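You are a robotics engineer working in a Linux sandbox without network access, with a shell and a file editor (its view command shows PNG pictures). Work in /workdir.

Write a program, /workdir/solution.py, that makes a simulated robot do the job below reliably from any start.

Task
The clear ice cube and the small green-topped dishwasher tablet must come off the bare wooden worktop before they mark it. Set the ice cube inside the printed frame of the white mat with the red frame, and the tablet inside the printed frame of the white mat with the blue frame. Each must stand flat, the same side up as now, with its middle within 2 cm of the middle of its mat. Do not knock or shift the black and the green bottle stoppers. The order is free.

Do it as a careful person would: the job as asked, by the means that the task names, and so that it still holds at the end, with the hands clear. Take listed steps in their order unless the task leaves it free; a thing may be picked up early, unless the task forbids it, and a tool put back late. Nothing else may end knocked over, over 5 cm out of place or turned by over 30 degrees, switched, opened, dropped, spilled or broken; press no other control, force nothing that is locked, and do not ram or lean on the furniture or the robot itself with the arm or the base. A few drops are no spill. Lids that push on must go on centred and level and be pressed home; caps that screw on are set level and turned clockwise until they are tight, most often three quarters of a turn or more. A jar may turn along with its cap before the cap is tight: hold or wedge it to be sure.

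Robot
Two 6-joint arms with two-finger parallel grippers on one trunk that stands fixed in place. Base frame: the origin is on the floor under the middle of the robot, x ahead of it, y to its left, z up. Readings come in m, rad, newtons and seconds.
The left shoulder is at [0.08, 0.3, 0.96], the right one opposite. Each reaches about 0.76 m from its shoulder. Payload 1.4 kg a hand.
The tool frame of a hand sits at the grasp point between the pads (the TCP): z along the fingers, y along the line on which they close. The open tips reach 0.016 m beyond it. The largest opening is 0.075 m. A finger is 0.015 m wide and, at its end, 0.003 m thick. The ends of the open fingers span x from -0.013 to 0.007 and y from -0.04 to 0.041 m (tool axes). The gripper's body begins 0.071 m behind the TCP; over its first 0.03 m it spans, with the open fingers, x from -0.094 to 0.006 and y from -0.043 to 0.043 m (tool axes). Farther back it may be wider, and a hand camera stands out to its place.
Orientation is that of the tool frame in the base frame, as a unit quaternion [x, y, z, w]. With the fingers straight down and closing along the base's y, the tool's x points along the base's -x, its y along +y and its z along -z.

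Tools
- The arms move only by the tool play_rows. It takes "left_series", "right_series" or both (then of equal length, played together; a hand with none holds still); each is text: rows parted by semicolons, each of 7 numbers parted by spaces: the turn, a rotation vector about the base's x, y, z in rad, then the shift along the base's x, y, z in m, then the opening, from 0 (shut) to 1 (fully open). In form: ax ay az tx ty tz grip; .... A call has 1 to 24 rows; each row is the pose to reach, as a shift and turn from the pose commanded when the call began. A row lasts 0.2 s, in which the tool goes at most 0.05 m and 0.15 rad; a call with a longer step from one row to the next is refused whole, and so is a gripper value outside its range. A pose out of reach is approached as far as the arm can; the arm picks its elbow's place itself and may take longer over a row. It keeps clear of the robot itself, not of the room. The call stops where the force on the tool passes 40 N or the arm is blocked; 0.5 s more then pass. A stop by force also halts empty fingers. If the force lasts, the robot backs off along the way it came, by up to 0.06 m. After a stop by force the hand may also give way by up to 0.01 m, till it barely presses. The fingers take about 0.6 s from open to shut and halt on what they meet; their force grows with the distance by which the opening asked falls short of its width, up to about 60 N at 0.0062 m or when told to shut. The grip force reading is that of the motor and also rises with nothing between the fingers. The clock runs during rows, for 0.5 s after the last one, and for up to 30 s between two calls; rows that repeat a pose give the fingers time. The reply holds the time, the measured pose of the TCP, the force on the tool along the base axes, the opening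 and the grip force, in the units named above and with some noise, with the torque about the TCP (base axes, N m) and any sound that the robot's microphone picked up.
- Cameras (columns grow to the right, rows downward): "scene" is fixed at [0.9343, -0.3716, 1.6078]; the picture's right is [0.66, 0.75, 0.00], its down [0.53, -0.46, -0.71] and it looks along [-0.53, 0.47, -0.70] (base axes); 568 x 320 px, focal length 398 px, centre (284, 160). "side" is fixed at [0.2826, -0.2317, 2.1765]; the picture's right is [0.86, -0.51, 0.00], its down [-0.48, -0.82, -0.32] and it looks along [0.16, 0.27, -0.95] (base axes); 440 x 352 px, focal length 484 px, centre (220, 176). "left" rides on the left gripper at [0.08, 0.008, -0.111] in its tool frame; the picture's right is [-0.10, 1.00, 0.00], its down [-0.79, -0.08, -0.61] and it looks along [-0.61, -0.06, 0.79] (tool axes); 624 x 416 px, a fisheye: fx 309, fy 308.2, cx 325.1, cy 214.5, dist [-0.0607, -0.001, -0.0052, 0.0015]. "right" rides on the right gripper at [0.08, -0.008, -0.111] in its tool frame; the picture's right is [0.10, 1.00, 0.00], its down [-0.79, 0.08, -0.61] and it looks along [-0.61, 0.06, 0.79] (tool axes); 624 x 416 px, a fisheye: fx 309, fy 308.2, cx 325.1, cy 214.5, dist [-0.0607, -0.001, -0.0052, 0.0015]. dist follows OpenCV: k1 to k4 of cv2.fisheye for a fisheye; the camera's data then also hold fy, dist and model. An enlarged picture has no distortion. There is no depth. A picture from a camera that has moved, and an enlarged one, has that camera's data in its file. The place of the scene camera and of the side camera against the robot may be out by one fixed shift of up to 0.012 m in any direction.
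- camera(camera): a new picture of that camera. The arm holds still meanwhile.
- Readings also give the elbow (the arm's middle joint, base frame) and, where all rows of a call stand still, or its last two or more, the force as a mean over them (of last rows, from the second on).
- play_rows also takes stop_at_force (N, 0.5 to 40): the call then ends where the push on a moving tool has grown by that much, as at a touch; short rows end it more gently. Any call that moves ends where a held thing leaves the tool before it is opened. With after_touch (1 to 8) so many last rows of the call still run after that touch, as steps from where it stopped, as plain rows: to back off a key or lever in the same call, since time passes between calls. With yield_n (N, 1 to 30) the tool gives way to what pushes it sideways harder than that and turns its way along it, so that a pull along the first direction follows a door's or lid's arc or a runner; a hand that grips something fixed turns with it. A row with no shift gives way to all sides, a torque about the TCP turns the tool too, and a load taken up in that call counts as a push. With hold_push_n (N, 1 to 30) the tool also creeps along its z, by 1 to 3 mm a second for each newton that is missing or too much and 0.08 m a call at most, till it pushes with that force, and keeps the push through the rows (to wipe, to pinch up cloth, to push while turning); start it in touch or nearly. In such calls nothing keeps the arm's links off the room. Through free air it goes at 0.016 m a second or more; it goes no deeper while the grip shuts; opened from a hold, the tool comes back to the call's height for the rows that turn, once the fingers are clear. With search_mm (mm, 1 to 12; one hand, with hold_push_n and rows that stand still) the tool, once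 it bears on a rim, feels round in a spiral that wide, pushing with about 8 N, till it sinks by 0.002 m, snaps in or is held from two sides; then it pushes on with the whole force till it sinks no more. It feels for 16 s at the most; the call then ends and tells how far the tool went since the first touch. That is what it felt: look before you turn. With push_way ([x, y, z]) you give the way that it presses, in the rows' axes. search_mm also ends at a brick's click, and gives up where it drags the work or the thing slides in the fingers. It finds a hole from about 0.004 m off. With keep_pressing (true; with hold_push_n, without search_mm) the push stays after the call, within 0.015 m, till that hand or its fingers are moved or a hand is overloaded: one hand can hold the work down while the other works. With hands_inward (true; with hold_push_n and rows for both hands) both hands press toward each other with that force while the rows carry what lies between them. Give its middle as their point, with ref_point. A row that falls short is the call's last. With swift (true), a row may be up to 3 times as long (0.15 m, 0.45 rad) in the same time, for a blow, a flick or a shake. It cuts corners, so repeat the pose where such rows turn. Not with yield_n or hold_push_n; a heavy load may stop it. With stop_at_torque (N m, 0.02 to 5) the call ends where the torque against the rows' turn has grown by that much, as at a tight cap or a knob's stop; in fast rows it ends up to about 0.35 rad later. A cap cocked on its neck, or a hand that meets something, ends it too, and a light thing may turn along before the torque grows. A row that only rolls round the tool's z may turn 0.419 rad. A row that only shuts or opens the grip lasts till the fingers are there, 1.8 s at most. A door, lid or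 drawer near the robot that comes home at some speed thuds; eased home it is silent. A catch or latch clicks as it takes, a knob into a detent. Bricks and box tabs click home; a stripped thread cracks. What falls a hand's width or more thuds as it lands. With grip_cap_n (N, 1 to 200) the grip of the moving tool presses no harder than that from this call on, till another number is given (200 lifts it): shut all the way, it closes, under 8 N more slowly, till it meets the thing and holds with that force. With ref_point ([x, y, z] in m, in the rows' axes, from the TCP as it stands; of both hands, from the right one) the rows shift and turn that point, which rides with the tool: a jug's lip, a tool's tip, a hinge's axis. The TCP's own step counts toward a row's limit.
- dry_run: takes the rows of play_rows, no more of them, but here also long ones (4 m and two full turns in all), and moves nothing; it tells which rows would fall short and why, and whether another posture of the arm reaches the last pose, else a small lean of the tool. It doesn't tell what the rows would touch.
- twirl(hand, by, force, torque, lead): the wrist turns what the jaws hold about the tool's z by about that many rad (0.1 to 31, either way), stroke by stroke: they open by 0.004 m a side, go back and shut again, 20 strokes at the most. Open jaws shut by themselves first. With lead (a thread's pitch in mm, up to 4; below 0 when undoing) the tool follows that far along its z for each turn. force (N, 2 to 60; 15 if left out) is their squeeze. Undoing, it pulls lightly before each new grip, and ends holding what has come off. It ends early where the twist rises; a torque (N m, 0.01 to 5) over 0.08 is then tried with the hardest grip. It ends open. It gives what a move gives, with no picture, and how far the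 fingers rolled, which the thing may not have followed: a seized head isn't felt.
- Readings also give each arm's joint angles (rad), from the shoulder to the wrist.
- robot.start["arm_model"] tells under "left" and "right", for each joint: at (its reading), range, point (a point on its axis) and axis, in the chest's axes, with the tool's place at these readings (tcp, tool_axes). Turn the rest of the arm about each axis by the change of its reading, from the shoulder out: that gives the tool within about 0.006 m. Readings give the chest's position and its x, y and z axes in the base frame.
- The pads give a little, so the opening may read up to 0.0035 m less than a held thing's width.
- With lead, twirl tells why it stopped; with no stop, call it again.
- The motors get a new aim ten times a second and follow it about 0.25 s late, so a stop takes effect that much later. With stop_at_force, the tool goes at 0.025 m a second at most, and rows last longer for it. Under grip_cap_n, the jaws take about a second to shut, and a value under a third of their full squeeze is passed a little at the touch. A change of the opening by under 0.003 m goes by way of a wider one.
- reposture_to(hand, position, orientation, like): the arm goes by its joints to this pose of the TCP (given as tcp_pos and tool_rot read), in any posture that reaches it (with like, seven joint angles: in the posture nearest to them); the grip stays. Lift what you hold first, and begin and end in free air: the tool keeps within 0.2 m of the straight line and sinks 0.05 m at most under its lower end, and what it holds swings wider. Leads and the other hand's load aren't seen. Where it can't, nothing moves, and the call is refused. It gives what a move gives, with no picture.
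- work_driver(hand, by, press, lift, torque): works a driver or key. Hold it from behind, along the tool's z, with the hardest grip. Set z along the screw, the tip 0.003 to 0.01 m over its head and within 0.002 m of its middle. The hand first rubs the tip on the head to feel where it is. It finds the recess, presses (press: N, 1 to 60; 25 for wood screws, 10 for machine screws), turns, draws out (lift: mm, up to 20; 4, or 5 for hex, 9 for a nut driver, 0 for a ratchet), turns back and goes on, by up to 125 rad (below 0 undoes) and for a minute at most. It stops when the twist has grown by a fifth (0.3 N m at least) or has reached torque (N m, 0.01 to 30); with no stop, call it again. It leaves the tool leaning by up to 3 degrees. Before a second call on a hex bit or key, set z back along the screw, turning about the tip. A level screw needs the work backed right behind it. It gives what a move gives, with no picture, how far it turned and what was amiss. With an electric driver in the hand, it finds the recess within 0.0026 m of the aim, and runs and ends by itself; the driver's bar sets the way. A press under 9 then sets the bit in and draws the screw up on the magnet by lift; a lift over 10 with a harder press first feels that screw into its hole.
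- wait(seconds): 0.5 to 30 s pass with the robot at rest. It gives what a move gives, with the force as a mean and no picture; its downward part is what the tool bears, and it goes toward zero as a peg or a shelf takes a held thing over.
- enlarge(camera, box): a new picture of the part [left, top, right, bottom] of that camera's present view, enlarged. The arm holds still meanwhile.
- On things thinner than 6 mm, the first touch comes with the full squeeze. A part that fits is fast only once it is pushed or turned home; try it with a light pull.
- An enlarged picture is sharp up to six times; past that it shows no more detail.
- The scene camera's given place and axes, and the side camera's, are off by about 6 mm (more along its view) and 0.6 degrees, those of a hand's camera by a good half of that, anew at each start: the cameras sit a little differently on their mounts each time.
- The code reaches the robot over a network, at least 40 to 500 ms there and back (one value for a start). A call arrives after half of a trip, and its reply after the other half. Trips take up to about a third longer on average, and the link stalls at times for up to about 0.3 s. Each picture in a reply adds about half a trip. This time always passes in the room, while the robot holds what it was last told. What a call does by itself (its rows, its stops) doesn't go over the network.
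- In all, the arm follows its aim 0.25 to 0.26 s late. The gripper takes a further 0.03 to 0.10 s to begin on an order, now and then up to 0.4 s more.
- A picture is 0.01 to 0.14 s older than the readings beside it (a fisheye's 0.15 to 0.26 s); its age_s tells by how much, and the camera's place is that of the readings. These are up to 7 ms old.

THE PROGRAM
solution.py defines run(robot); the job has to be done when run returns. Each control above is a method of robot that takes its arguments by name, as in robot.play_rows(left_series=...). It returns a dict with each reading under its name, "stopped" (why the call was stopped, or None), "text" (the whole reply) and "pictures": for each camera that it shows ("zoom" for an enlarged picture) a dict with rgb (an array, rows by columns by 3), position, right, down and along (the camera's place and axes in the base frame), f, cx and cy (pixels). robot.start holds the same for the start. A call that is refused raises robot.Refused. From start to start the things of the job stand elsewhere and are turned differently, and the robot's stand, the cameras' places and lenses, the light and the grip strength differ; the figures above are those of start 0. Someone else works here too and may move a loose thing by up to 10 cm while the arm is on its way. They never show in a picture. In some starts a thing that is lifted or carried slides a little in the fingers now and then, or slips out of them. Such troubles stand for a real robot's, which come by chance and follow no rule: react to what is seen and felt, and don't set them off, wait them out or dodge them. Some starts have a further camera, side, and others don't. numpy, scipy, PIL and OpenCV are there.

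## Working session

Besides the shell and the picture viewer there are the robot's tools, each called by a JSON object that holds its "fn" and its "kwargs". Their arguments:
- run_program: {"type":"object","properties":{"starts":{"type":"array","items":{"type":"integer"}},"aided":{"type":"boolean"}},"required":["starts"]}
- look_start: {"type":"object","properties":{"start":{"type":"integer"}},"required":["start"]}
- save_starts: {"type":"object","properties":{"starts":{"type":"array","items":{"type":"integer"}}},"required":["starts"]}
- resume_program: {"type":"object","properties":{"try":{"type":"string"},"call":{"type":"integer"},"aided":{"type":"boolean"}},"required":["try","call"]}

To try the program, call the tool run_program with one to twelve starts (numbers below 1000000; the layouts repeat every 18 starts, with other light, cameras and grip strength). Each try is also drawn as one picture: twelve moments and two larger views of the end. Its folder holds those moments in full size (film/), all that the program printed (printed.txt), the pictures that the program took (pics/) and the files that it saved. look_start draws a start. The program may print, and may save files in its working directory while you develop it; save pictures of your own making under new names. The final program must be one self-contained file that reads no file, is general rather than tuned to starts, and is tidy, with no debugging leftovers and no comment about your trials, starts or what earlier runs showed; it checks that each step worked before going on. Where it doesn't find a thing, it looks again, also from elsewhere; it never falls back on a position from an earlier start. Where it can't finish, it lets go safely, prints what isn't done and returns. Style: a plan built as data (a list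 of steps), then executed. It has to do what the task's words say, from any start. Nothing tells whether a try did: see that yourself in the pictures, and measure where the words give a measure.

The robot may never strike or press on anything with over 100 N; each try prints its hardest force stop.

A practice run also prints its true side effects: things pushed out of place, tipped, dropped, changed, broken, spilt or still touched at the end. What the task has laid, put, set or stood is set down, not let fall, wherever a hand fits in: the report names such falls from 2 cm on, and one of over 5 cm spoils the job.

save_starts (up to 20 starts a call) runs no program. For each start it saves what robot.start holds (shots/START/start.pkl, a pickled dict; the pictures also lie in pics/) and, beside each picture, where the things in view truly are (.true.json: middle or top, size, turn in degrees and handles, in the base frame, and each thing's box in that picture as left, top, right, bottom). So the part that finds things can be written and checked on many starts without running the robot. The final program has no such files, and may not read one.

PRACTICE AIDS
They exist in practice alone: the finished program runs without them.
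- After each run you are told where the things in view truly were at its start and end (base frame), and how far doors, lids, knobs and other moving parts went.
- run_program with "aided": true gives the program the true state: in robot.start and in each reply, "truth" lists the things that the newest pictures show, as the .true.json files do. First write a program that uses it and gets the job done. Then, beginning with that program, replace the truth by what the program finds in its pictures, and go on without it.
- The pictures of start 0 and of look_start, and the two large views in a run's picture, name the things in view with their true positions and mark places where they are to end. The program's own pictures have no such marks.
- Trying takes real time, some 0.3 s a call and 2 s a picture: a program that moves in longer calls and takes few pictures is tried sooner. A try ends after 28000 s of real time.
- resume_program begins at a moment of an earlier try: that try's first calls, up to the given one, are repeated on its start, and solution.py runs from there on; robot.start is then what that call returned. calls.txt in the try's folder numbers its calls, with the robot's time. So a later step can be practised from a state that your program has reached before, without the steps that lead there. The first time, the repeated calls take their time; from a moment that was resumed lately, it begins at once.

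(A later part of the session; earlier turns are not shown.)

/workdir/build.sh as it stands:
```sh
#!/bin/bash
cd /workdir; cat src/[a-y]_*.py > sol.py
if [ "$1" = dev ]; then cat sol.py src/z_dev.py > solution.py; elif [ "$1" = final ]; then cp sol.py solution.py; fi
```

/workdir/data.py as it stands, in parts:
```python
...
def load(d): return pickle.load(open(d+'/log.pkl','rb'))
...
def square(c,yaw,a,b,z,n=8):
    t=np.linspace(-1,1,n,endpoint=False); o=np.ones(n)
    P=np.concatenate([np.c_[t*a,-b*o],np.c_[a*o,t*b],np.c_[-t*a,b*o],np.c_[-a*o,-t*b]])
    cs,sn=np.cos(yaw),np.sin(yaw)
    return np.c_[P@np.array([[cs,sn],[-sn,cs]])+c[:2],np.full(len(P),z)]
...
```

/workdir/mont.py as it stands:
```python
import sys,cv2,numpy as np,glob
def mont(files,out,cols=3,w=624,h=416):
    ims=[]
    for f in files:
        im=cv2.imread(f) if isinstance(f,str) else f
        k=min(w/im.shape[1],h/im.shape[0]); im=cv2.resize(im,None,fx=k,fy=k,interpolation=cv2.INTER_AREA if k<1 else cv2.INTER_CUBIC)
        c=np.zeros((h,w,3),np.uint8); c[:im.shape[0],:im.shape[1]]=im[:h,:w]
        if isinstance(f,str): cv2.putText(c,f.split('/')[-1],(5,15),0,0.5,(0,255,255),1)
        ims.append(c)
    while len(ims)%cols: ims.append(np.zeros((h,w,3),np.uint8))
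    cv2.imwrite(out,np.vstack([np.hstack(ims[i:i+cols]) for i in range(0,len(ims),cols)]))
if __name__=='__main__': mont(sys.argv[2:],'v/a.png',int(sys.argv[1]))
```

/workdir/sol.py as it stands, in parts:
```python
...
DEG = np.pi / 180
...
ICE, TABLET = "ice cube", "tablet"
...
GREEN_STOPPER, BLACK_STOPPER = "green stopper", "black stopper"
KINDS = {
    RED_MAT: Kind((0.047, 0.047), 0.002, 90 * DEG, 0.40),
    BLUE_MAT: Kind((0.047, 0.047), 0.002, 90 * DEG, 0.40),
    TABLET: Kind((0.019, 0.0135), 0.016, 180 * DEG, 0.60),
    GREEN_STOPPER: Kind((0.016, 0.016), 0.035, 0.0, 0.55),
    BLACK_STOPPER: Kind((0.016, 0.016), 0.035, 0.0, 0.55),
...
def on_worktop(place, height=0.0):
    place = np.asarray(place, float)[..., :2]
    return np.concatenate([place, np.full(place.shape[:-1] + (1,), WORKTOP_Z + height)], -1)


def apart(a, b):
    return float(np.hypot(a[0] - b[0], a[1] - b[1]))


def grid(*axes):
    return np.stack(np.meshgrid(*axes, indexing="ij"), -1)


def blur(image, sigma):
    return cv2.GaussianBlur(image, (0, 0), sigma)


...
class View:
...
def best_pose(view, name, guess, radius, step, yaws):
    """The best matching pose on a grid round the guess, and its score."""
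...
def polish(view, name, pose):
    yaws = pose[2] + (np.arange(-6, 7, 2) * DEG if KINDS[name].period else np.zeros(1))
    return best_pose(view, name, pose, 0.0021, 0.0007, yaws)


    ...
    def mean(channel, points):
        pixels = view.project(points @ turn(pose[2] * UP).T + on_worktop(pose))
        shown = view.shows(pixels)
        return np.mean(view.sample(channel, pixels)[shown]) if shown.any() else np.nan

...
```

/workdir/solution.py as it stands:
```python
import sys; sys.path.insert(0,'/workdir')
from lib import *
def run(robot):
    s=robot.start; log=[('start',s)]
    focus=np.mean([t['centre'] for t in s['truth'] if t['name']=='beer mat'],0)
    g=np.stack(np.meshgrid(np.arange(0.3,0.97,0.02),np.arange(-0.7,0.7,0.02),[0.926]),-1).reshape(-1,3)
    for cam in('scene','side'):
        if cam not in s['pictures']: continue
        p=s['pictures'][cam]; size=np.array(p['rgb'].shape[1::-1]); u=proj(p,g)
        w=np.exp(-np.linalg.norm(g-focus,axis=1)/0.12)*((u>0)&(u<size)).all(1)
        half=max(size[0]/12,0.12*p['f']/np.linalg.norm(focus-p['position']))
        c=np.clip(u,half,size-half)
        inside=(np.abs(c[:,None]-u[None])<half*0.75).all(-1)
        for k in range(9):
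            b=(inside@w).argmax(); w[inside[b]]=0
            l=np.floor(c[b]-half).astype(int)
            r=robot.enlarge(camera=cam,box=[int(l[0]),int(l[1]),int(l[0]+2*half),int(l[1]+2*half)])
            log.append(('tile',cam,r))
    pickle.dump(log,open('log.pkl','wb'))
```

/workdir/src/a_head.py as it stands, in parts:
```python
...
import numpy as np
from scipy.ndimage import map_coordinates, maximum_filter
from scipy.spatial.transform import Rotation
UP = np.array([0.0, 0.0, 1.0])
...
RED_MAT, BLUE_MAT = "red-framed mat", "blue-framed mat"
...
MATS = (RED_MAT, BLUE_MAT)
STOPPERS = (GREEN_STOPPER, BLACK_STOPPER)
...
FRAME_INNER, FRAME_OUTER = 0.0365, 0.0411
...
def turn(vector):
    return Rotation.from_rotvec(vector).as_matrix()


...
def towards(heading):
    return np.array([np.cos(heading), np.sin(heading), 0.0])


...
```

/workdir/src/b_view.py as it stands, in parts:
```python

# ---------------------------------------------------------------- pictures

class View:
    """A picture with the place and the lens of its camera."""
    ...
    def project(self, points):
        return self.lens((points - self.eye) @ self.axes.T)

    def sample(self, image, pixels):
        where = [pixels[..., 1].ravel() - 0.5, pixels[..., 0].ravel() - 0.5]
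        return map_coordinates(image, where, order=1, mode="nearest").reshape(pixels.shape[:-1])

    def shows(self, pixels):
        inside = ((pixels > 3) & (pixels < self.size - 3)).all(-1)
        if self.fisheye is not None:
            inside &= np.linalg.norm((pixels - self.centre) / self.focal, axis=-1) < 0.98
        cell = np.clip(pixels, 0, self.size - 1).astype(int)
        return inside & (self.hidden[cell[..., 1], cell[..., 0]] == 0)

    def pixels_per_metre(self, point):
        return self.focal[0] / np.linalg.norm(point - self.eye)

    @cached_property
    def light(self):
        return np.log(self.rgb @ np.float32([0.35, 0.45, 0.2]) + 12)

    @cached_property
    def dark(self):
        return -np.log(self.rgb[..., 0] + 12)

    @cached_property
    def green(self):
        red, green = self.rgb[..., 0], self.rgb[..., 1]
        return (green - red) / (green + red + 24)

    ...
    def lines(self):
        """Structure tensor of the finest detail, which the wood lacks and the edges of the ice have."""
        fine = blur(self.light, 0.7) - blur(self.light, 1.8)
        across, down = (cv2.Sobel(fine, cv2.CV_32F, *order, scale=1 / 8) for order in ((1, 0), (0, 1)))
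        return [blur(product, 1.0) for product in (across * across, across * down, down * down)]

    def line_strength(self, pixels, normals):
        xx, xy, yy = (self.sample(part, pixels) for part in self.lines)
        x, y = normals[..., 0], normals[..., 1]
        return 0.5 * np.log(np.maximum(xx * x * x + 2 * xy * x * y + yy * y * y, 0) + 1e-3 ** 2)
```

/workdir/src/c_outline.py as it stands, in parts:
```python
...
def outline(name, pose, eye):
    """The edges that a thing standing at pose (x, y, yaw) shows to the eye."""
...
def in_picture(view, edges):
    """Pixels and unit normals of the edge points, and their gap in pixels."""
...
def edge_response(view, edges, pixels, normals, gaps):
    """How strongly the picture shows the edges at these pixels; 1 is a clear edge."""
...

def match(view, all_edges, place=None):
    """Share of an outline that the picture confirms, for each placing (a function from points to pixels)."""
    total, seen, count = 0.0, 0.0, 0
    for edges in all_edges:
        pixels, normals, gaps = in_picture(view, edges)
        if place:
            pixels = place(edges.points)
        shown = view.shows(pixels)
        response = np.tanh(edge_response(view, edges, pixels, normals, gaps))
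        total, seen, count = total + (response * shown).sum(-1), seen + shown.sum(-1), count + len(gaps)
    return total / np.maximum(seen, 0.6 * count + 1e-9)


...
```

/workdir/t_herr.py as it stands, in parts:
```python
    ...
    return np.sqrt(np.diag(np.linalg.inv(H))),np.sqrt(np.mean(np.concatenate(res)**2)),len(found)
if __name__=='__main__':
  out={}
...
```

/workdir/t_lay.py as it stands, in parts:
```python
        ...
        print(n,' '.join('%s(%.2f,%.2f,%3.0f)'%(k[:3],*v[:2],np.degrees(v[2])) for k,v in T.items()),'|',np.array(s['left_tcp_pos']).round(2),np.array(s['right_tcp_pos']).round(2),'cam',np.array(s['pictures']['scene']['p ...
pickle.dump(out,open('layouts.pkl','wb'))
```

```bash
cd /workdir; python3 - <<'E'
import re
s=open('src/b_view.py').read()
a=s.index('    def sample('); b=s.index('    def shows(')
s=s[:a]+'''    @staticmethod
    def sample(image, pixels):
        flat = np.float32(pixels).reshape(-1, 2) - np.float32(0.5)
        rows = np.pad(flat, ((0, -len(flat) % 64 + 64), (0, 0))).reshape(-1, 64, 2)
        values = cv2.remap(image, rows, None, cv2.INTER_LINEAR, borderMode=cv2.BORDER_REPLICATE)
        return values.ravel()[:len(flat)].reshape(pixels.shape[:-1])

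'''+s[b:]
a=s.index('    @cached_property\n    def wood'); b=s.index('    @cached_property\n    def lines')
s=s[:a]+s[b:]
s=s.replace('''    def line_strength(''','''    @cached_property
    def detail(self):
        return 0.5 * np.log(self.lines[0] + self.lines[2] + np.float32(1e-3 ** 2))

    def line_strength(''')
open('src/b_view.py','w').write(s)
E
./build.sh; cat > t_spot.py <<'E'
from data import *
from sol import *
import sys
CH={ICE:'detail',TABLET:'green',GREEN_STOPPER:'green',BLACK_STOPPER:'dark'}
def ring(n): 
    a=np.arange(n)*2*np.pi/n; return np.c_[np.cos(a),np.sin(a)]
def spots(view,name,cells):
    P=on_worktop(cells,KINDS[name].height*(0.85 if name==TABLET else 0.45)); px=view.project(P); shown=view.shows(px)
    ppm=view.focal[0]/np.linalg.norm(P-view.eye,axis=-1)[...,None,None]
    ch=blur(getattr(view,CH[name]),0.003*np.median(ppm[shown]))
    rin=0.011 if name==ICE else 0.006
    inner=view.sample(ch,px[...,None,:]+ppm*rin*ring(7)).mean(-1)
    outer=np.sort(view.sample(ch,px[...,None,:]+ppm*0.033*ring(12)),-1)[...,8]
    return (inner-outer)*shown
def feats(view,name,pose):
    P=on_worktop(pose,KINDS[name].height*(0.85 if name==TABLET else 0.45)); px=view.project(P); ppm=view.pixels_per_metre(P)
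    I=px+ppm*np.r_[ring(12)*0.004,ring(12)*0.008]; O=px+ppm*np.r_[ring(24)*0.03,ring(24)*0.036]
    f={}
    for c in('light','green','blue','detail'):
        ch=getattr(view,c); i=view.sample(ch,I); o=view.sample(ch,O)
        f[c+'_i']=np.median(i); f[c+'_o']=np.median(o); f[c+'_s']=np.subtract(*np.percentile(o,[75,25]))
    return f
def cands(view,name,cells,tries=3):
    sp=spots(view,name,cells); peaks=(sp==maximum_filter(sp,7))&(sp>0)
    per=KINDS[name].period; yaws=np.arange(0,per-1e-6,7.5*DEG) if per else [0.0]
    out=[]
    for k in np.argsort(-sp[peaks])[:tries]:
        sc,pose=best_pose(view,name,[*cells[peaks][k],0],0.009,0.0015,yaws)
        sc,pose=polish(view,name,pose)
        out.append((sc,sp[peaks][k],pose))
    return out
if __name__=='__main__':
    rec=[]
    cells=grid(np.arange(0.25,1.0,0.004),np.arange(-0.72,0.72,0.004))
    for d in sorted(glob.glob('runs/007_*')):
        L=load(d); T=pickle.load(open('layouts.pkl','rb'))[int(d.split('start')[1])%18]
        for i,e in enumerate(L[1:]):
            v=View(e[2]['pictures']['zoom']); sh=v.shows(v.project(on_worktop(cells,0.015)))
            if not sh.any(): continue
            a=np.where(sh.any(1))[0];b=np.where(sh.any(0))[0]; c=cells[a[0]:a[-1]+1,b[0]:b[-1]+1]
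            for name in CH:
                u=v.project(on_worktop(T[name],0.015)); vis=bool(((u>70)&(u<v.size-70)).all())
                cs=cands(v,name,c)
                for sc,sp,pose in cs:
                    near=min(T,key=lambda k:apart(T[k],pose))
                    rec.append(dict(d=d,i=i+1,cam=e[1],name=name,sc=sc,sp=sp,pose=pose,near=near if apart(T[near],pose)<0.035 else None,vis=vis,**feats(v,name,pose)))
                if vis and not any(apart(T[name],p)<0.035 for _,_,p in cs): print('MISS',d,i+1,e[1],name)
    pickle.dump(rec,open('rec.pkl','wb'))
E
time python3 t_spot.py
cat > t_rec.py <<'E'
import pickle,numpy as np
rec=pickle.load(open('rec.pkl','rb'))
np.set_printoptions(precision=2,suppress=True,linewidth=200)
for name in sorted({r['name'] for r in rec}):
    tp=[r for r in rec if r['name']==name and r['near']==name and r['vis']]
    best={}
    for r in tp:
        k=(r['d'],r['i'])
        if k not in best or r['sc']>best[k]['sc']: best[k]=r
    tp=list(best.values())
    fp=sorted([r for r in rec if r['name']==name and r['near']!=name],key=lambda r:-r['sc'])
    F=lambda r:np.array([r['sc'],r['sp'],r['light_i']-r['light_o'],r['green_i']-r['green_o'],r['blue_i']-r['blue_o'],r['green_o'],r['blue_o'],r['light_s'],r['green_s'],r['detail_o']])
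    A=np.array([F(r) for r in tp]); print(name,len(tp),'  sc sp dL dG dB Go Bo Ls Gs Do')
    for q in(0,10,50,90,100): print('  q',q,np.percentile(A,q,axis=0))
    for r in fp[:7]: print('  FP',F(r),r['d'][-2:],r['i'],r['near'],r['pose'][:2])
E
python3 t_rec.py
```

```text
MISS runs/007_start19 10 side ice cube
MISS runs/007_start19 14 side ice cube
MISS runs/007_start20 13 side ice cube
MISS runs/007_start21 11 side ice cube
MISS runs/007_start22 10 side ice cube
MISS runs/007_start23 1 scene ice cube
MISS runs/007_start23 11 side ice cube
MISS runs/007_start24 3 scene ice cube
MISS runs/007_start24 12 side ice cube
MISS runs/007_start26 1 scene ice cube
MISS runs/007_start26 10 side ice cube
MISS runs/007_start28 1 scene ice cube
MISS runs/007_start28 3 scene ice cube
MISS runs/007_start28 10 side ice cube
MISS runs/007_start29 13 side ice cube
black stopper 27   sc sp dL dG dB Go Bo Ls Gs Do
  q 0 [ 0.66  0.76 -2.13 -0.01  0.   -0.26 -0.41  0.06  0.01 -5.64]
  q 10 [ 0.69  0.79 -1.45  0.08  0.12 -0.18 -0.32  0.07  0.01 -5.55]
  q 50 [ 0.84  1.01 -0.9   0.1   0.16 -0.16 -0.28  0.09  0.02 -5.47]
  q 90 [ 0.94  1.45 -0.36  0.12  0.19 -0.14 -0.24  0.14  0.02 -5.16]
  q 100 [ 0.96  1.86 -0.3   0.12  0.2  -0.06 -0.13  0.19  0.03 -4.86]
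  FP [ 0.96  1.32 -0.92  0.42  0.27 -0.19 -0.31  0.11  0.01 -5.02] 27 6 green stopper [ 0.73 -0.21]
  FP [ 0.96  1.13 -0.57  0.48  0.34 -0.16 -0.27  0.05  0.01 -5.29] 24 2 green stopper [ 0.83 -0.27]
  FP [ 0.96  1.1  -0.55  0.48  0.33 -0.16 -0.27  0.05  0.01 -5.3 ] 24 6 green stopper [ 0.83 -0.27]
  FP [ 0.95  1.3  -0.9   0.42  0.27 -0.18 -0.29  0.05  0.01 -5.45] 24 18 green stopper [ 0.81 -0.27]
  FP [ 0.95  1.02 -0.41  0.5   0.35 -0.16 -0.27  0.1   0.01 -5.14] 20 2 green stopper [0.64 0.1 ]
  FP [ 0.94  1.29 -0.9   0.43  0.27 -0.18 -0.29  0.05  0.01 -5.43] 24 13 green stopper [ 0.81 -0.27]
  FP [ 0.94  1.31 -0.9   0.42  0.26 -0.16 -0.28  0.07  0.01 -5.37] 28 6 green stopper [ 0.68 -0.25]
green stopper 27   sc sp dL dG dB Go Bo Ls Gs Do
  q 0 [ 0.76  0.18 -1.72  0.21  0.01 -0.28 -0.44  0.03  0.01 -6.03]
  q 10 [ 0.87  0.24 -1.2   0.24  0.14 -0.18 -0.3   0.05  0.01 -5.72]
  q 50 [ 0.98  0.41 -0.49  0.42  0.28 -0.16 -0.27  0.1   0.02 -5.29]
  q 90 [ 0.99  0.49  0.06  0.49  0.35 -0.1  -0.16  0.15  0.03 -4.94]
  q 100 [ 1.    0.49  0.08  0.5   0.37 -0.06 -0.13  0.26  0.03 -4.73]
  FP [ 0.86  0.29  0.54  0.29  0.19 -0.12 -0.22  0.09  0.01 -5.75] 25 14 tablet [ 0.57 -0.04]
  FP [ 0.78  0.24  0.43  0.25  0.14 -0.1  -0.17  0.08  0.04 -5.5 ] 19 11 tablet [ 0.37 -0.12]
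  FP [ 0.77  0.05  0.5   0.15  0.26 -0.12 -0.21  0.72  0.16 -4.99] 26 12 red-framed mat [ 0.59 -0.25]
  FP [ 0.75  0.3   0.66  0.31  0.23 -0.15 -0.26  0.27  0.01 -5.02] 28 1 tablet [ 0.49 -0.16]
  FP [ 0.75  0.31  0.69  0.31  0.24 -0.14 -0.27  0.07  0.02 -5.4 ] 18 10 tablet [0.59 0.11]
  FP [ 0.75  0.32  0.62  0.32  0.22 -0.14 -0.25  0.24  0.02 -5.25] 28 2 tablet [ 0.49 -0.15]
  FP [ 0.74  0.23  0.36  0.25  0.13 -0.09 -0.16  0.19  0.03 -5.62] 19 14 tablet [ 0.37 -0.12]
ice cube 12   sc sp dL dG dB Go Bo Ls Gs Do
  q 0 [ 0.73  1.59 -0.1   0.   -0.   -0.19 -0.32  0.05  0.01 -5.71]
  q 10 [ 0.76  1.66 -0.05  0.    0.   -0.18 -0.3   0.07  0.01 -5.69]
  q 50 [ 0.89  1.78  0.    0.02  0.03 -0.16 -0.27  0.13  0.02 -5.53]
  q 90 [ 0.96  2.44  0.03  0.03  0.04 -0.08 -0.15  0.19  0.03 -4.99]
  q 100 [ 0.97  2.54  0.06  0.03  0.06 -0.08 -0.15  0.2   0.03 -4.92]
  FP [ 0.92  2.73  0.08  0.25  0.16 -0.11 -0.17  0.16  0.01 -5.83] 20 10 green stopper [0.64 0.1 ]
  FP [ 0.91  2.68  0.09  0.24  0.15 -0.09 -0.14  0.21  0.01 -5.75] 29 10 green stopper [0.7  0.09]
  FP [ 0.9   2.02 -0.98  0.1   0.18 -0.16 -0.27  0.2   0.04 -4.76] 24 1 black stopper [0.81 0.15]
  FP [ 0.9   3.03 -0.15  0.22  0.13 -0.1  -0.16  0.14  0.03 -6.01] 22 11 green stopper [0.69 0.07]
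  FP [ 0.89  2.06 -0.27  0.11  0.17 -0.14 -0.23  0.16  0.01 -5.32] 29 15 black stopper [0.81 0.27]
  FP [ 0.89  3.11 -2.18 -0.02  0.   -0.06 -0.13  0.12  0.02 -5.35] 18 1 black stopper [0.65 0.1 ]
  FP [ 0.88  2.65  0.06  0.25  0.17 -0.1  -0.15  0.11  0.03 -5.82] 29 13 green stopper [0.7  0.09]
tablet 30   sc sp dL dG dB Go Bo Ls Gs Do
  q 0 [ 0.73  0.18 -0.03  0.18  0.05 -0.21 -0.34  0.05  0.01 -5.99]
  q 10 [ 0.91  0.2   0.15  0.21  0.1  -0.18 -0.29  0.1   0.01 -5.72]
  q 50 [ 0.97  0.25  0.52  0.26  0.17 -0.13 -0.21  0.16  0.02 -5.42]
  q 90 [ 0.98  0.31  0.68  0.32  0.27 -0.07 -0.13  0.25  0.05 -4.88]
  q 100 [ 0.99  0.31  0.82  0.32  0.27 -0.05 -0.09  0.5   0.18 -4.29]
  FP [ 0.99  0.4   0.07  0.39  0.27 -0.14 -0.25  0.11  0.01 -5.3 ] 18 11 green stopper [0.6  0.01]
  FP [ 0.99  0.45 -0.48  0.46  0.31 -0.16 -0.26  0.12  0.02 -5.43] 28 16 green stopper [ 0.66 -0.26]
  FP [ 0.98  0.45 -0.43  0.46  0.32 -0.16 -0.28  0.19  0.02 -5.41] 19 4 green stopper [ 0.7  -0.16]
  FP [ 0.98  0.44 -0.35  0.44  0.3  -0.13 -0.22  0.15  0.01 -5.19] 26 11 green stopper [ 0.42 -0.6 ]
  FP [ 0.94  0.45 -0.62  0.44  0.3  -0.16 -0.28  0.16  0.02 -5.23] 27 18 green stopper [ 0.73 -0.22]
  FP [ 0.94  0.43 -0.72  0.42  0.28 -0.18 -0.29  0.06  0.01 -5.46] 24 13 green stopper [ 0.81 -0.27]
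  FP [ 0.93  0.44 -0.58  0.44  0.32 -0.18 -0.3   0.04  0.01 -5.62] 23 3 green stopper [0.62 0.05]
real	1m10.980s
user	1m11.243s
sys	0m0.412s
```

```bash
cd /workdir; cat > t_v.py <<'E'
from data import *
from sol import *
from mont import mont
import sys
ims=[]
LAY=pickle.load(open('layouts.pkl','rb'))
for n,i in[(19,10),(20,13),(23,1),(24,3),(26,1),(28,1),(28,10),(22,10)]:
    e=load(f'runs/007_start{n}')[i]; p=e[2]['pictures']['zoom']; v=View(p)
    u=v.project(on_worktop(LAY[n%18][ICE],0.016)).astype(int); a=np.clip(u-110,0,v.size-220)
    ims.append(p['rgb'][a[1]:a[1]+220,a[0]:a[0]+220,::-1].copy())
    d=np.clip((v.detail+6)/4*255,0,255).astype(np.uint8)[a[1]:a[1]+220,a[0]:a[0]+220]
    ims.append(cv2.cvtColor(d,cv2.COLOR_GRAY2BGR))
mont(ims,'v/a.png',4,380,380)
E
python3 t_v.py
```

```text
(no output)
```

View /workdir/v/a.png

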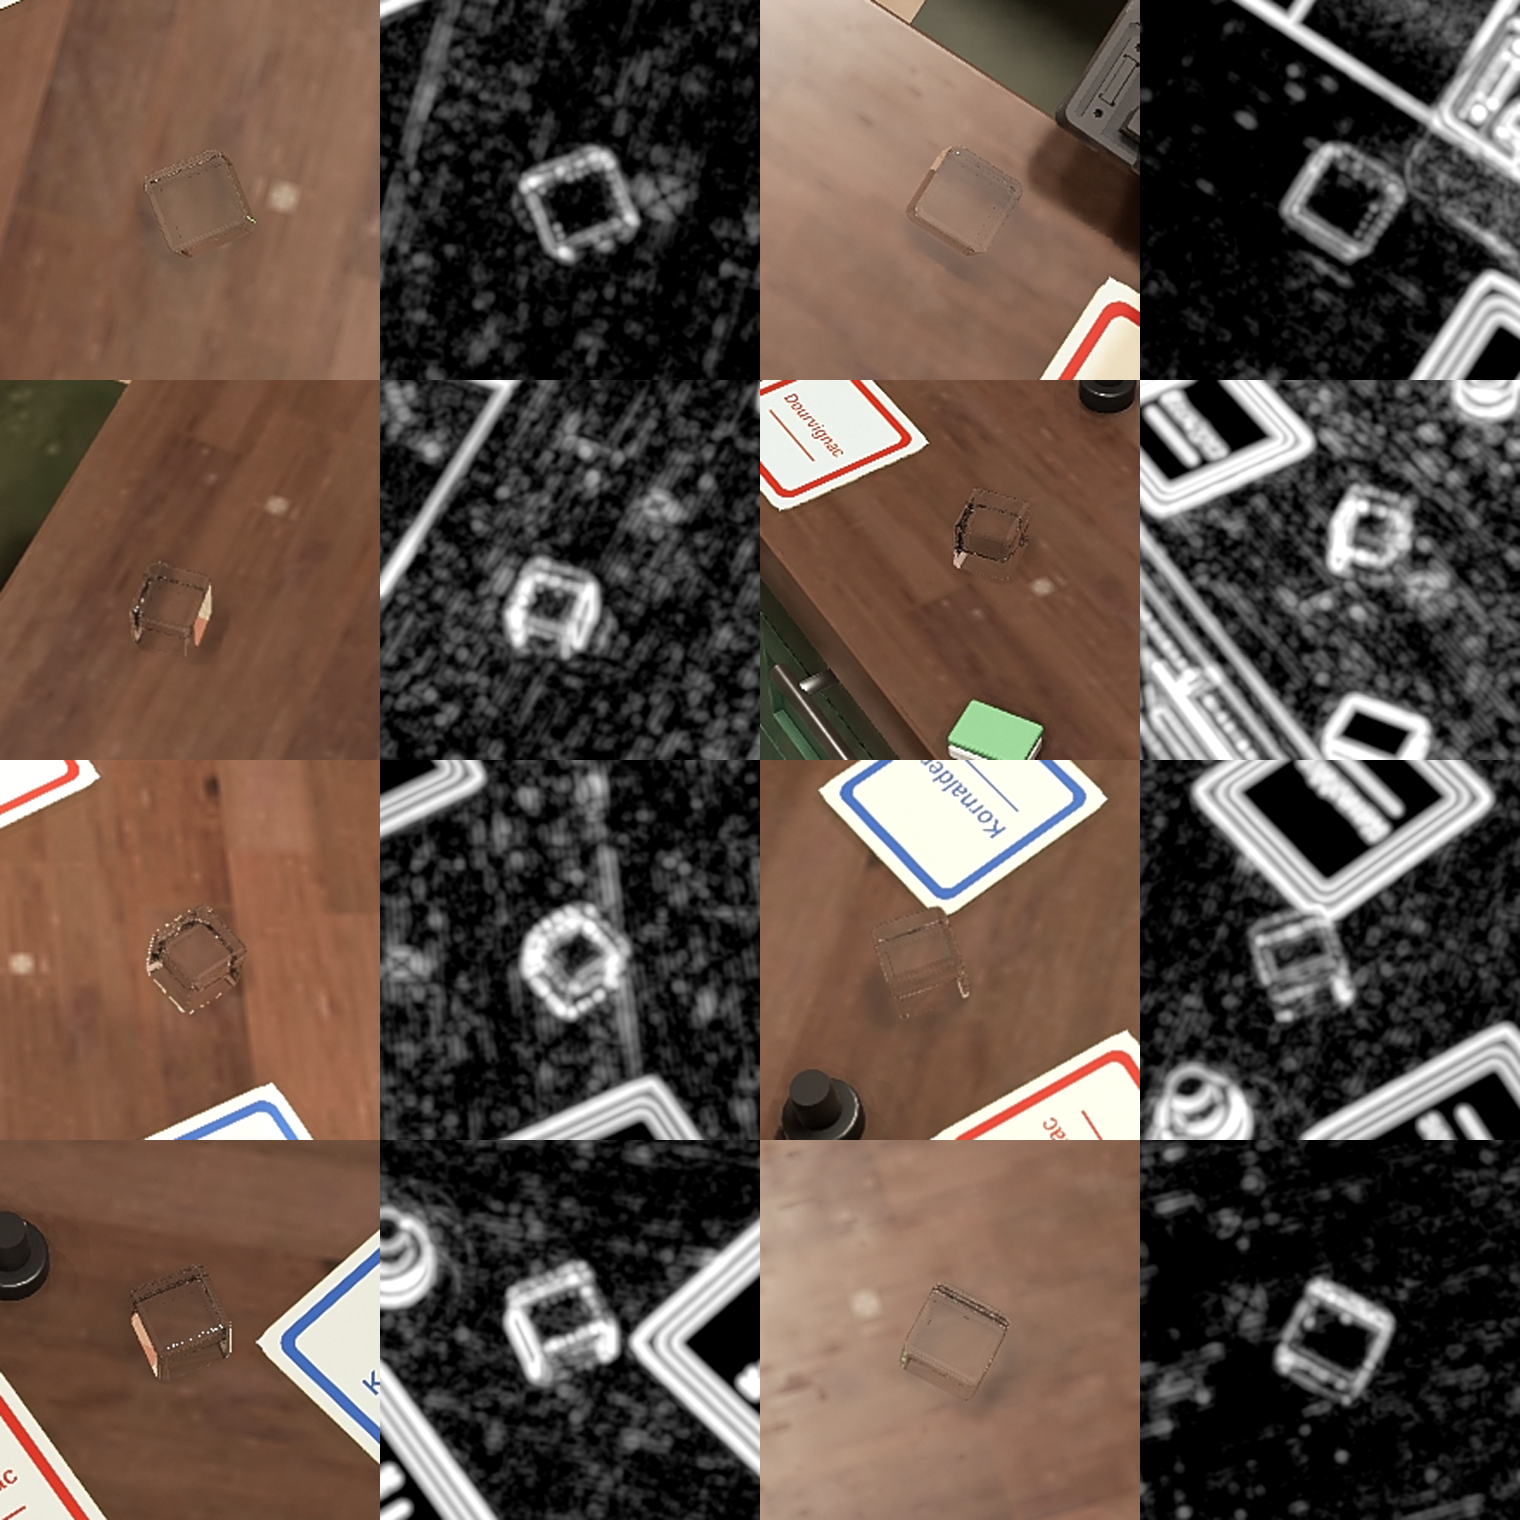

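```bash
cd /workdir; python3 - <<'E'
s=open('src/c_outline.py').read()
a=s.index('def match(')
s=s[:a]+'''def match(view, all_edges, shifts, slack):
    """Share of an outline that the picture confirms, for each of the shifts; slack widens the edges."""
    total, seen, count = 0.0, 0.0, 0
    for edges in all_edges:
        _, normals, gaps = in_picture(view, edges)
        pixels = view.project(edges.points + shifts[:, None])
        shown = view.shows(pixels)
        response = np.tanh(edge_response(view, edges, pixels, normals, slack * gaps))
        total, seen, count = total + (response * shown).sum(-1), seen + shown.sum(-1), count + len(gaps)
    return total / np.maximum(seen, 0.6 * count + 1e-9)


def best_pose(view, name, guess, radius, step, yaws, slack=1.0):
    """The best matching pose on a grid round the guess, and its score."""
    steps = np.arange(-radius, radius + 1e-9, step)
    shifts = grid(steps, steps, [0.0]).reshape(-1, 3)
    best = -1.0, np.array(guess)
    for yaw in yaws if KINDS[name].period else [0.0]:
        pose = np.array([guess[0], guess[1], yaw])
        scores = match(view, outline(name, pose, view.eye), shifts, slack)
        if scores.max() > best[0]:
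            best = scores.max(), pose + shifts[scores.argmax()]
    return best


def polish(view, name, pose):
    return best_pose(view, name, pose, 0.0024, 0.0006, pose[2] + np.arange(-6, 7, 2) * DEG, slack=0.5)


def circle(count):
    return towards(np.arange(count) * 2 * np.pi / count)[:, :2]


def inside_and_around(view, channel, name, places):
    """Samples of a picture channel on a small thing at each of the places, and on a ring round it."""
    middles = on_worktop(places, KINDS[name].height * (0.85 if name == TABLET else 0.45))
    pixels = view.project(middles)[..., None, :]
    scale = view.pixels_per_metre(middles)[..., None, None]
    inside = np.r_[circle(4) * 0.4, circle(8)] * (0.013 if name == ICE else 0.008)
    return view.sample(channel, pixels + scale * inside), view.sample(channel, pixels + scale * 0.033 * circle(12))


def blob_map(view, name, cells, cell):
    """A cheap measure, over a grid on the worktop, of where a thing may be."""
    points = on_worktop(cells, KINDS[name].height / 2)
    shown = view.shows(view.project(points))
    if name in MATS:
        light = view.sample(view.light, view.project(points))
        ink = np.minimum(cv2.morphologyEx(light, cv2.MORPH_BLACKHAT, np.ones((7, 7))), 0.4) * shown
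        paper = cv2.morphologyEx(light, cv2.MORPH_CLOSE, np.ones((7, 7)))
        ink *= np.clip((paper - blur(light, 0.08 / cell) + 0.1) / 0.3, 0, 1)
        radius = np.linalg.norm(grid(*[np.arange(-28, 29) * cell] * 2), axis=-1)
        return cv2.filter2D(ink, -1, np.float32((radius > 0.037) & (radius < 0.05)))
    channel = view.detail if name == ICE else view.dark if name == BLACK_STOPPER else view.green
    smooth = blur(channel, 0.003 * np.median(view.pixels_per_metre(points[shown])))
    inside, around = inside_and_around(view, smooth, name, cells)
    return (inside.mean(-1) - np.sort(around, -1)[..., 8]) * shown


def looks_right(view, name, pose):
    """Colour checks that tell things of a like outline apart."""
    if name in MATS:
        frame, paper = (view.project(square(half, 0.026, 6, 0.002)[0] @ turn(pose[2] * UP).T + on_worktop(pose))
                        for half in ((FRAME_INNER + FRAME_OUTER) / 2, 0.031))
        tints = (view.sample(view.blue, frame) - view.sample(view.blue, paper))[view.shows(frame)]
        return len(tints) > 0 and np.mean(tints) * (1 if name == BLUE_MAT else -1) > 0.02
    (light, green, _), (wood_light, wood_green, wood_blue) = np.median(
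        [inside_and_around(view, channel, name, pose) for channel in (view.light, view.green, view.blue)], -1).T
    lighter, greener = light - wood_light, green - wood_green
    on_wood = -0.33 < wood_green < -0.02 and -0.5 < wood_blue < -0.04
    return on_wood and {ICE: abs(lighter) < 0.3 and abs(greener) < 0.07,
                        TABLET: lighter > -0.25 and greener > 0.1,
                        GREEN_STOPPER: lighter < 0.25 and greener > 0.17,
                        BLACK_STOPPER: lighter < -0.15 and greener < 0.18}[name]


def search(view, name, middle, radius, tries=3):
    """Matches of a thing within a circle on the worktop as (score, pose), the best first."""
    cell = 0.002 if name in MATS else 0.004
    steps = np.arange(-radius - 0.05, radius + 0.05, cell)
    cells = grid(middle[0] + steps, middle[1] + steps)
    shown = view.shows(view.project(on_worktop(cells)))
    if shown.sum() < 100:
        return []
    cells = cells[np.ix_(shown.any(1), shown.any(0))]
    blobs = blob_map(view, name, cells, cell)
    peaks = (blobs == maximum_filter(blobs, round(0.028 / cell))) & (blobs > 0)
    peaks &= np.linalg.norm(cells - middle[:2], axis=-1) < radius
    places = cells[peaks][np.argsort(-blobs[peaks])[:30]]
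    places = places[:2 * tries] if name in MATS else [p for p in places if looks_right(view, name, p)][:tries]
    yaws = np.arange(0, KINDS[name].period - 1e-6, 7.5 * DEG)
    found = [polish(view, name, best_pose(view, name, place, 0.012, 0.002, yaws)[1]) for place in places]
    return sorted((entry for entry in found if looks_right(view, name, entry[1])), key=lambda entry: -entry[0])
'''
open('src/c_outline.py','w').write(s)
s=open('src/b_view.py').read()
s=s.replace("return self.focal[0] / np.linalg.norm(point - self.eye)","return self.focal[0] / np.linalg.norm(points - self.eye, axis=-1)").replace("def pixels_per_metre(self, point)","def pixels_per_metre(self, points)")
open('src/b_view.py','w').write(s)
s=open('src/a_head.py').read()
s=s.replace("return np.array([np.cos(heading), np.sin(heading), 0.0])","return np.stack([np.cos(heading), np.sin(heading), np.zeros_like(heading)], -1)").replace("import map_coordinates, maximum_filter","import maximum_filter")
open('src/a_head.py','w').write(s)
E
./build.sh; cat > t_spot.py <<'E'
from data import *
from sol import *
import sys
from multiprocessing import Pool
def job(d):
    rec=[]
    L=load(d); T=pickle.load(open('layouts.pkl','rb'))[int(d.split('start')[1])%18]
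    for i,e in enumerate(L[1:]):
        v=View(e[2]['pictures']['zoom'])
        for name in (ICE,TABLET,*STOPPERS):
            u=v.project(on_worktop(T[name],0.015)); vis=bool(((u>70)&(u<v.size-70)).all())
            cs=search(v,name,(0.6,0),0.7)
            hit=False
            for sc,pose in cs:
                near=min(T,key=lambda k:apart(T[k],pose)); near=near if apart(T[near],pose)<0.035 else None
                if near==name and hit: continue
                hit|=near==name
                rec.append(dict(d=d,i=i+1,cam=e[1],name=name,sc=sc,pose=pose,near=near,vis=vis))
            if vis and not hit: print('MISS',d,i+1,e[1],name)
    return rec
def report(rec):
  np.set_printoptions(precision=2,suppress=True,linewidth=200)
  for name in sorted({r['name'] for r in rec}):
    tp=[r['sc'] for r in rec if r['name']==name and r['near']==name and r['vis']]
    fp=sorted([r for r in rec if r['name']==name and r['near']!=name],key=lambda r:-r['sc'])
    print(name,len(tp),np.sort(tp)[:12],np.median(tp))
    for r in fp[:6]: print('  FP %.2f'%r['sc'],r['d'][-2:],r['i'],r['near'],r['pose'][:2])
if __name__=='__main__':
    rec=sum(Pool(2).map(job,sorted(glob.glob('runs/007_*'))),[]); report(rec)
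E
export OMP_NUM_THREADS=1; time python3 t_spot.py
```

```text
MISS runs/007_start20 13 side ice cube
MISS runs/007_start21 11 side ice cube
MISS runs/007_start22 10 side ice cube
MISS runs/007_start26 1 scene ice cube
MISS runs/007_start26 10 side ice cube
MISS runs/007_start19 14 side ice cube
MISS runs/007_start24 12 side ice cube
MISS runs/007_start28 10 side ice cube
black stopper 27 [0.5  0.53 0.62 0.62 0.62 0.63 0.64 0.65 0.66 0.68 0.68 0.68] 0.7039620876312256
  FP 0.68 20 13 None [0.49 0.3 ]
  FP 0.64 25 4 None [0.5  0.22]
  FP 0.64 21 5 None [ 0.47 -0.4 ]
  FP 0.61 28 18 None [ 0.39 -0.27]
  FP 0.61 19 18 None [0.35 0.28]
  FP 0.60 22 10 None [0.5  0.26]
green stopper 27 [0.71 0.71 0.85 0.86 0.88 0.89 0.89 0.9  0.9  0.91 0.92 0.93] 0.9344812208606351
  FP 0.47 26 4 None [0.73 0.09]
  FP 0.46 20 10 tablet [0.6  0.03]
  FP 0.44 26 6 None [0.73 0.09]
  FP 0.40 22 10 tablet [0.53 0.04]
  FP 0.39 22 12 tablet [0.53 0.04]
  FP 0.37 22 1 tablet [0.54 0.04]
ice cube 19 [0.34 0.73 0.76 0.76 0.79 0.79 0.8  0.81 0.89 0.89 0.9  0.9 ] 0.8943250726663811
  FP 0.84 27 1 None [0.44 0.01]
  FP 0.82 21 11 None [0.46 0.24]
  FP 0.79 19 17 None [ 0.3  -0.26]
  FP 0.78 19 17 None [ 0.3  -0.07]
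  FP 0.77 19 14 None [ 0.3  -0.08]
  FP 0.73 18 12 None [0.46 0.02]
tablet 30 [0.83 0.84 0.9  0.9  0.93 0.93 0.94 0.94 0.94 0.94 0.94 0.94] 0.9573539945814344
  FP 0.91 26 2 None [ 0.57 -0.25]
  FP 0.79 26 16 red-framed mat [ 0.6  -0.21]
  FP 0.79 27 3 None [ 0.64 -0.18]
  FP 0.77 26 6 None [0.72 0.09]
  FP 0.77 26 4 None [0.72 0.09]
  FP 0.77 24 11 None [ 0.67 -0.21]
real	0m46.537s
user	1m24.895s
sys	0m3.194s
```

```bash
cd /workdir; cat > t_v.py <<'E'
from data import *
from sol import *
from mont import mont
import sys
ims=[]
def draw(v,name,pose,r=90,k=2):
    u=v.project(on_worktop(pose,0.016)).astype(int); a=np.clip(u-r,0,v.size-2*r)
    im=cv2.resize(np.uint8(v.rgb)[a[1]:a[1]+2*r,a[0]:a[0]+2*r,::-1],None,fx=k,fy=k,interpolation=cv2.INTER_CUBIC)
    for e in outline(name,pose,v.eye):
        for p in (v.project(e.points)-a)*k: cv2.circle(im,(int(p[0]),int(p[1])),1,(255,255,0),-1)
    return im
if __name__=='__main__':
  for n,i,name,xy in[(27,1,ICE,(.44,.01)),(21,11,ICE,(.46,.24)),(19,17,ICE,(.3,-.26)),(19,14,ICE,(.3,-.08)),(18,12,ICE,(.46,.02)),(20,13,BLACK_STOPPER,(.49,.3)),(25,4,BLACK_STOPPER,(.5,.22)),(21,5,BLACK_STOPPER,(.47,-.4)),(28,18,BLACK_STOPPER,(.39,-.27)),(26,2,TABLET,(.57,-.25)),(27,3,TABLET,(.64,-.18)),(26,6,TABLET,(.72,.09))]:
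    e=load(f'runs/007_start{n}')[i]; p=e[2]['pictures']['zoom']; v=View(p)
    c=search(v,name,xy,0.025); ims.append(draw(v,name,c[0][1]))
  mont(ims,'v/a.png',4,360,360)
E
python3 t_v.py
```

```text
Traceback (most recent call last):
  File "/workdir/t_v.py", line 15, in <module>
    c=search(v,name,xy,0.025); ims.append(draw(v,name,c[0][1]))
                                                      ~^^^
IndexError: list index out of range
```

View /workdir/v/a.png

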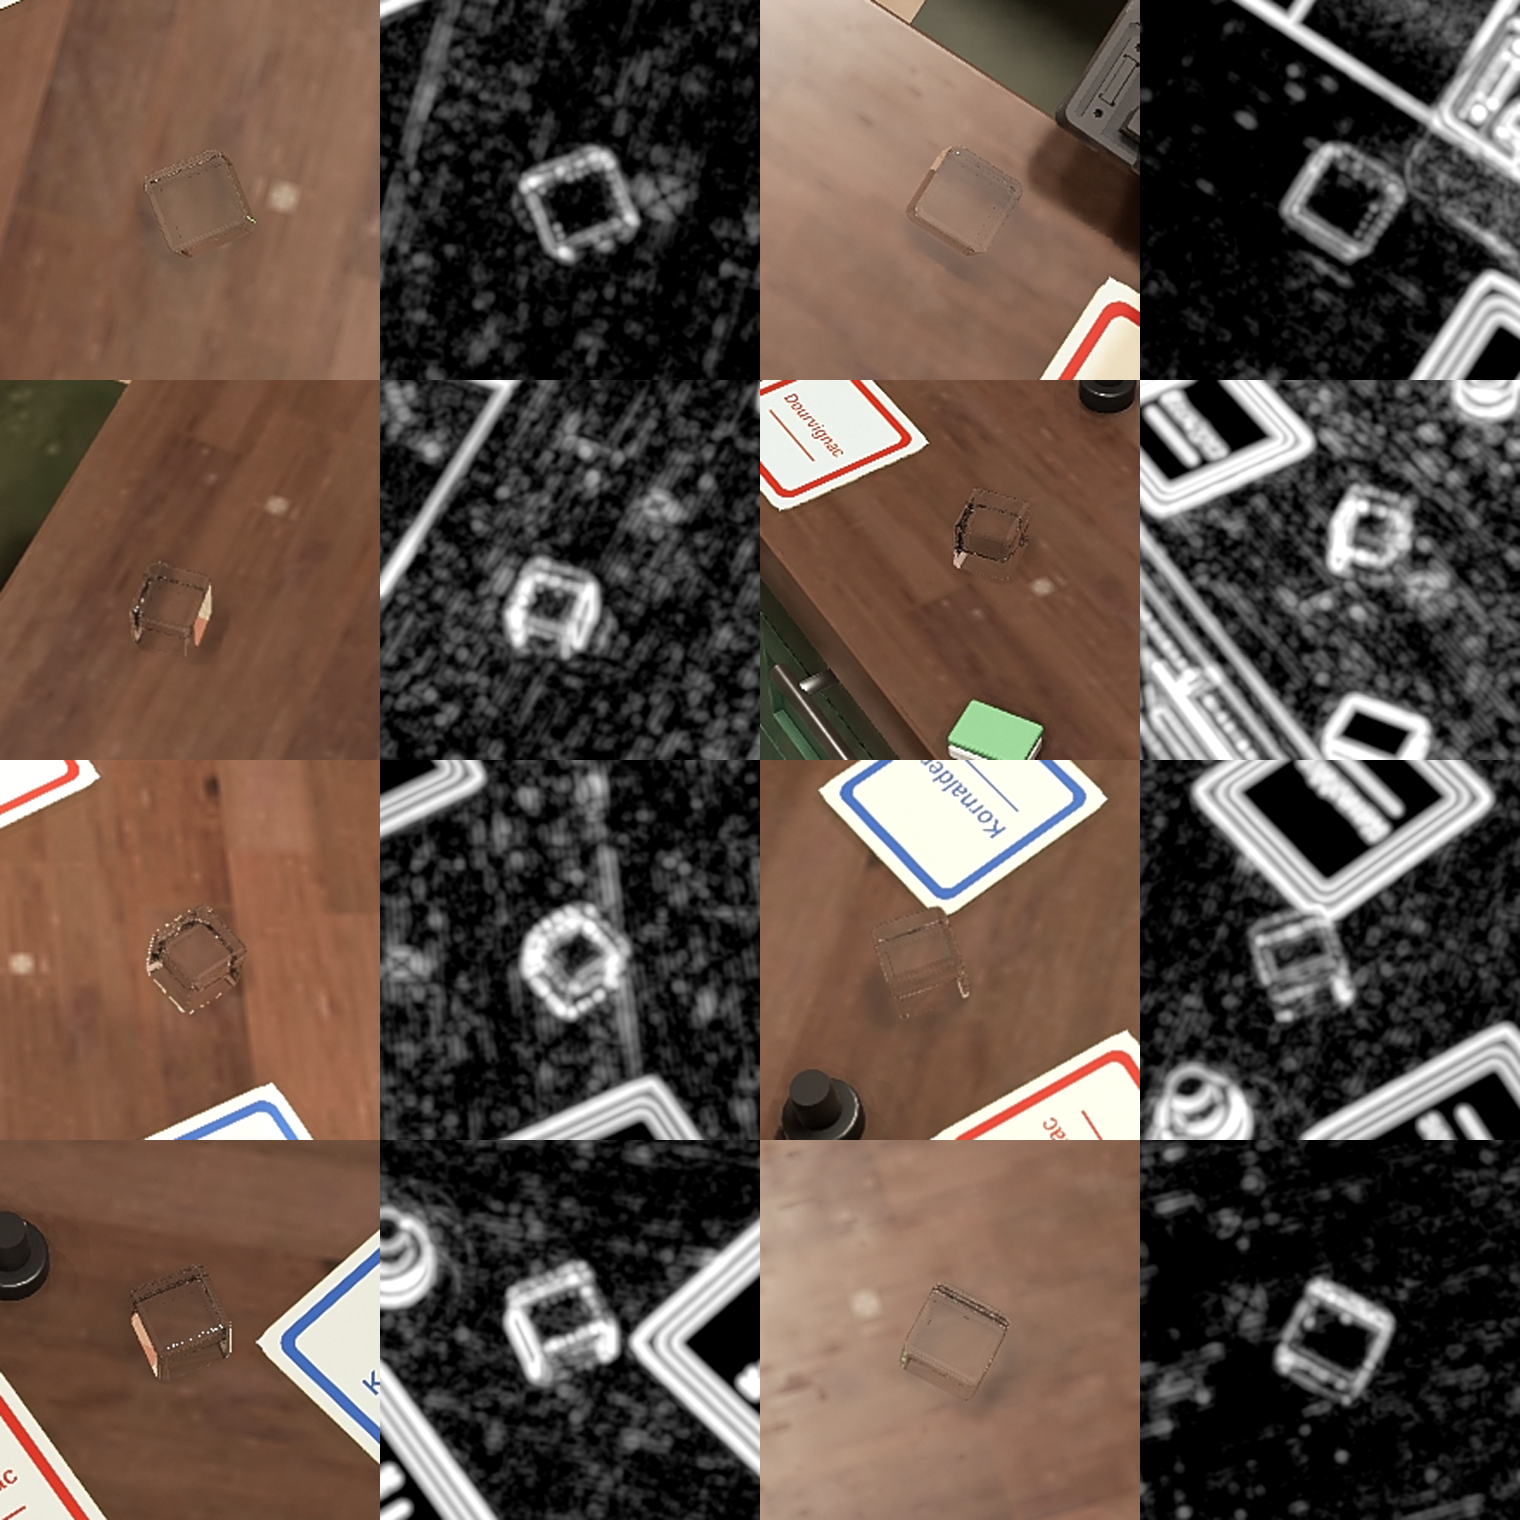

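```bash
cd /workdir; sed -i "s/; report(rec)$/; report(rec); pickle.dump(rec,open('rec.pkl','wb'))/" t_spot.py; export OMP_NUM_THREADS=1; python3 t_spot.py >/dev/null; python3 - <<'E'
s=open('t_v.py').read()
s=s[:s.index("if __name__")]+'''if __name__=='__main__':
  rec=pickle.load(open('rec.pkl','rb'))
  for name,k in((ICE,6),(BLACK_STOPPER,6),(TABLET,3)):
    for r in sorted([r for r in rec if r['name']==name and r['near']!=name],key=lambda r:-r['sc'])[:k]:
        v=View(load(r['d'])[r['i']][2]['pictures']['zoom']); ims.append(draw(v,name,r['pose']))
  mont(ims,'v/a.png',5,270,270)
'''
open('t_v.py','w').write(s)
E
python3 t_v.py
```

```text
(no output)
```

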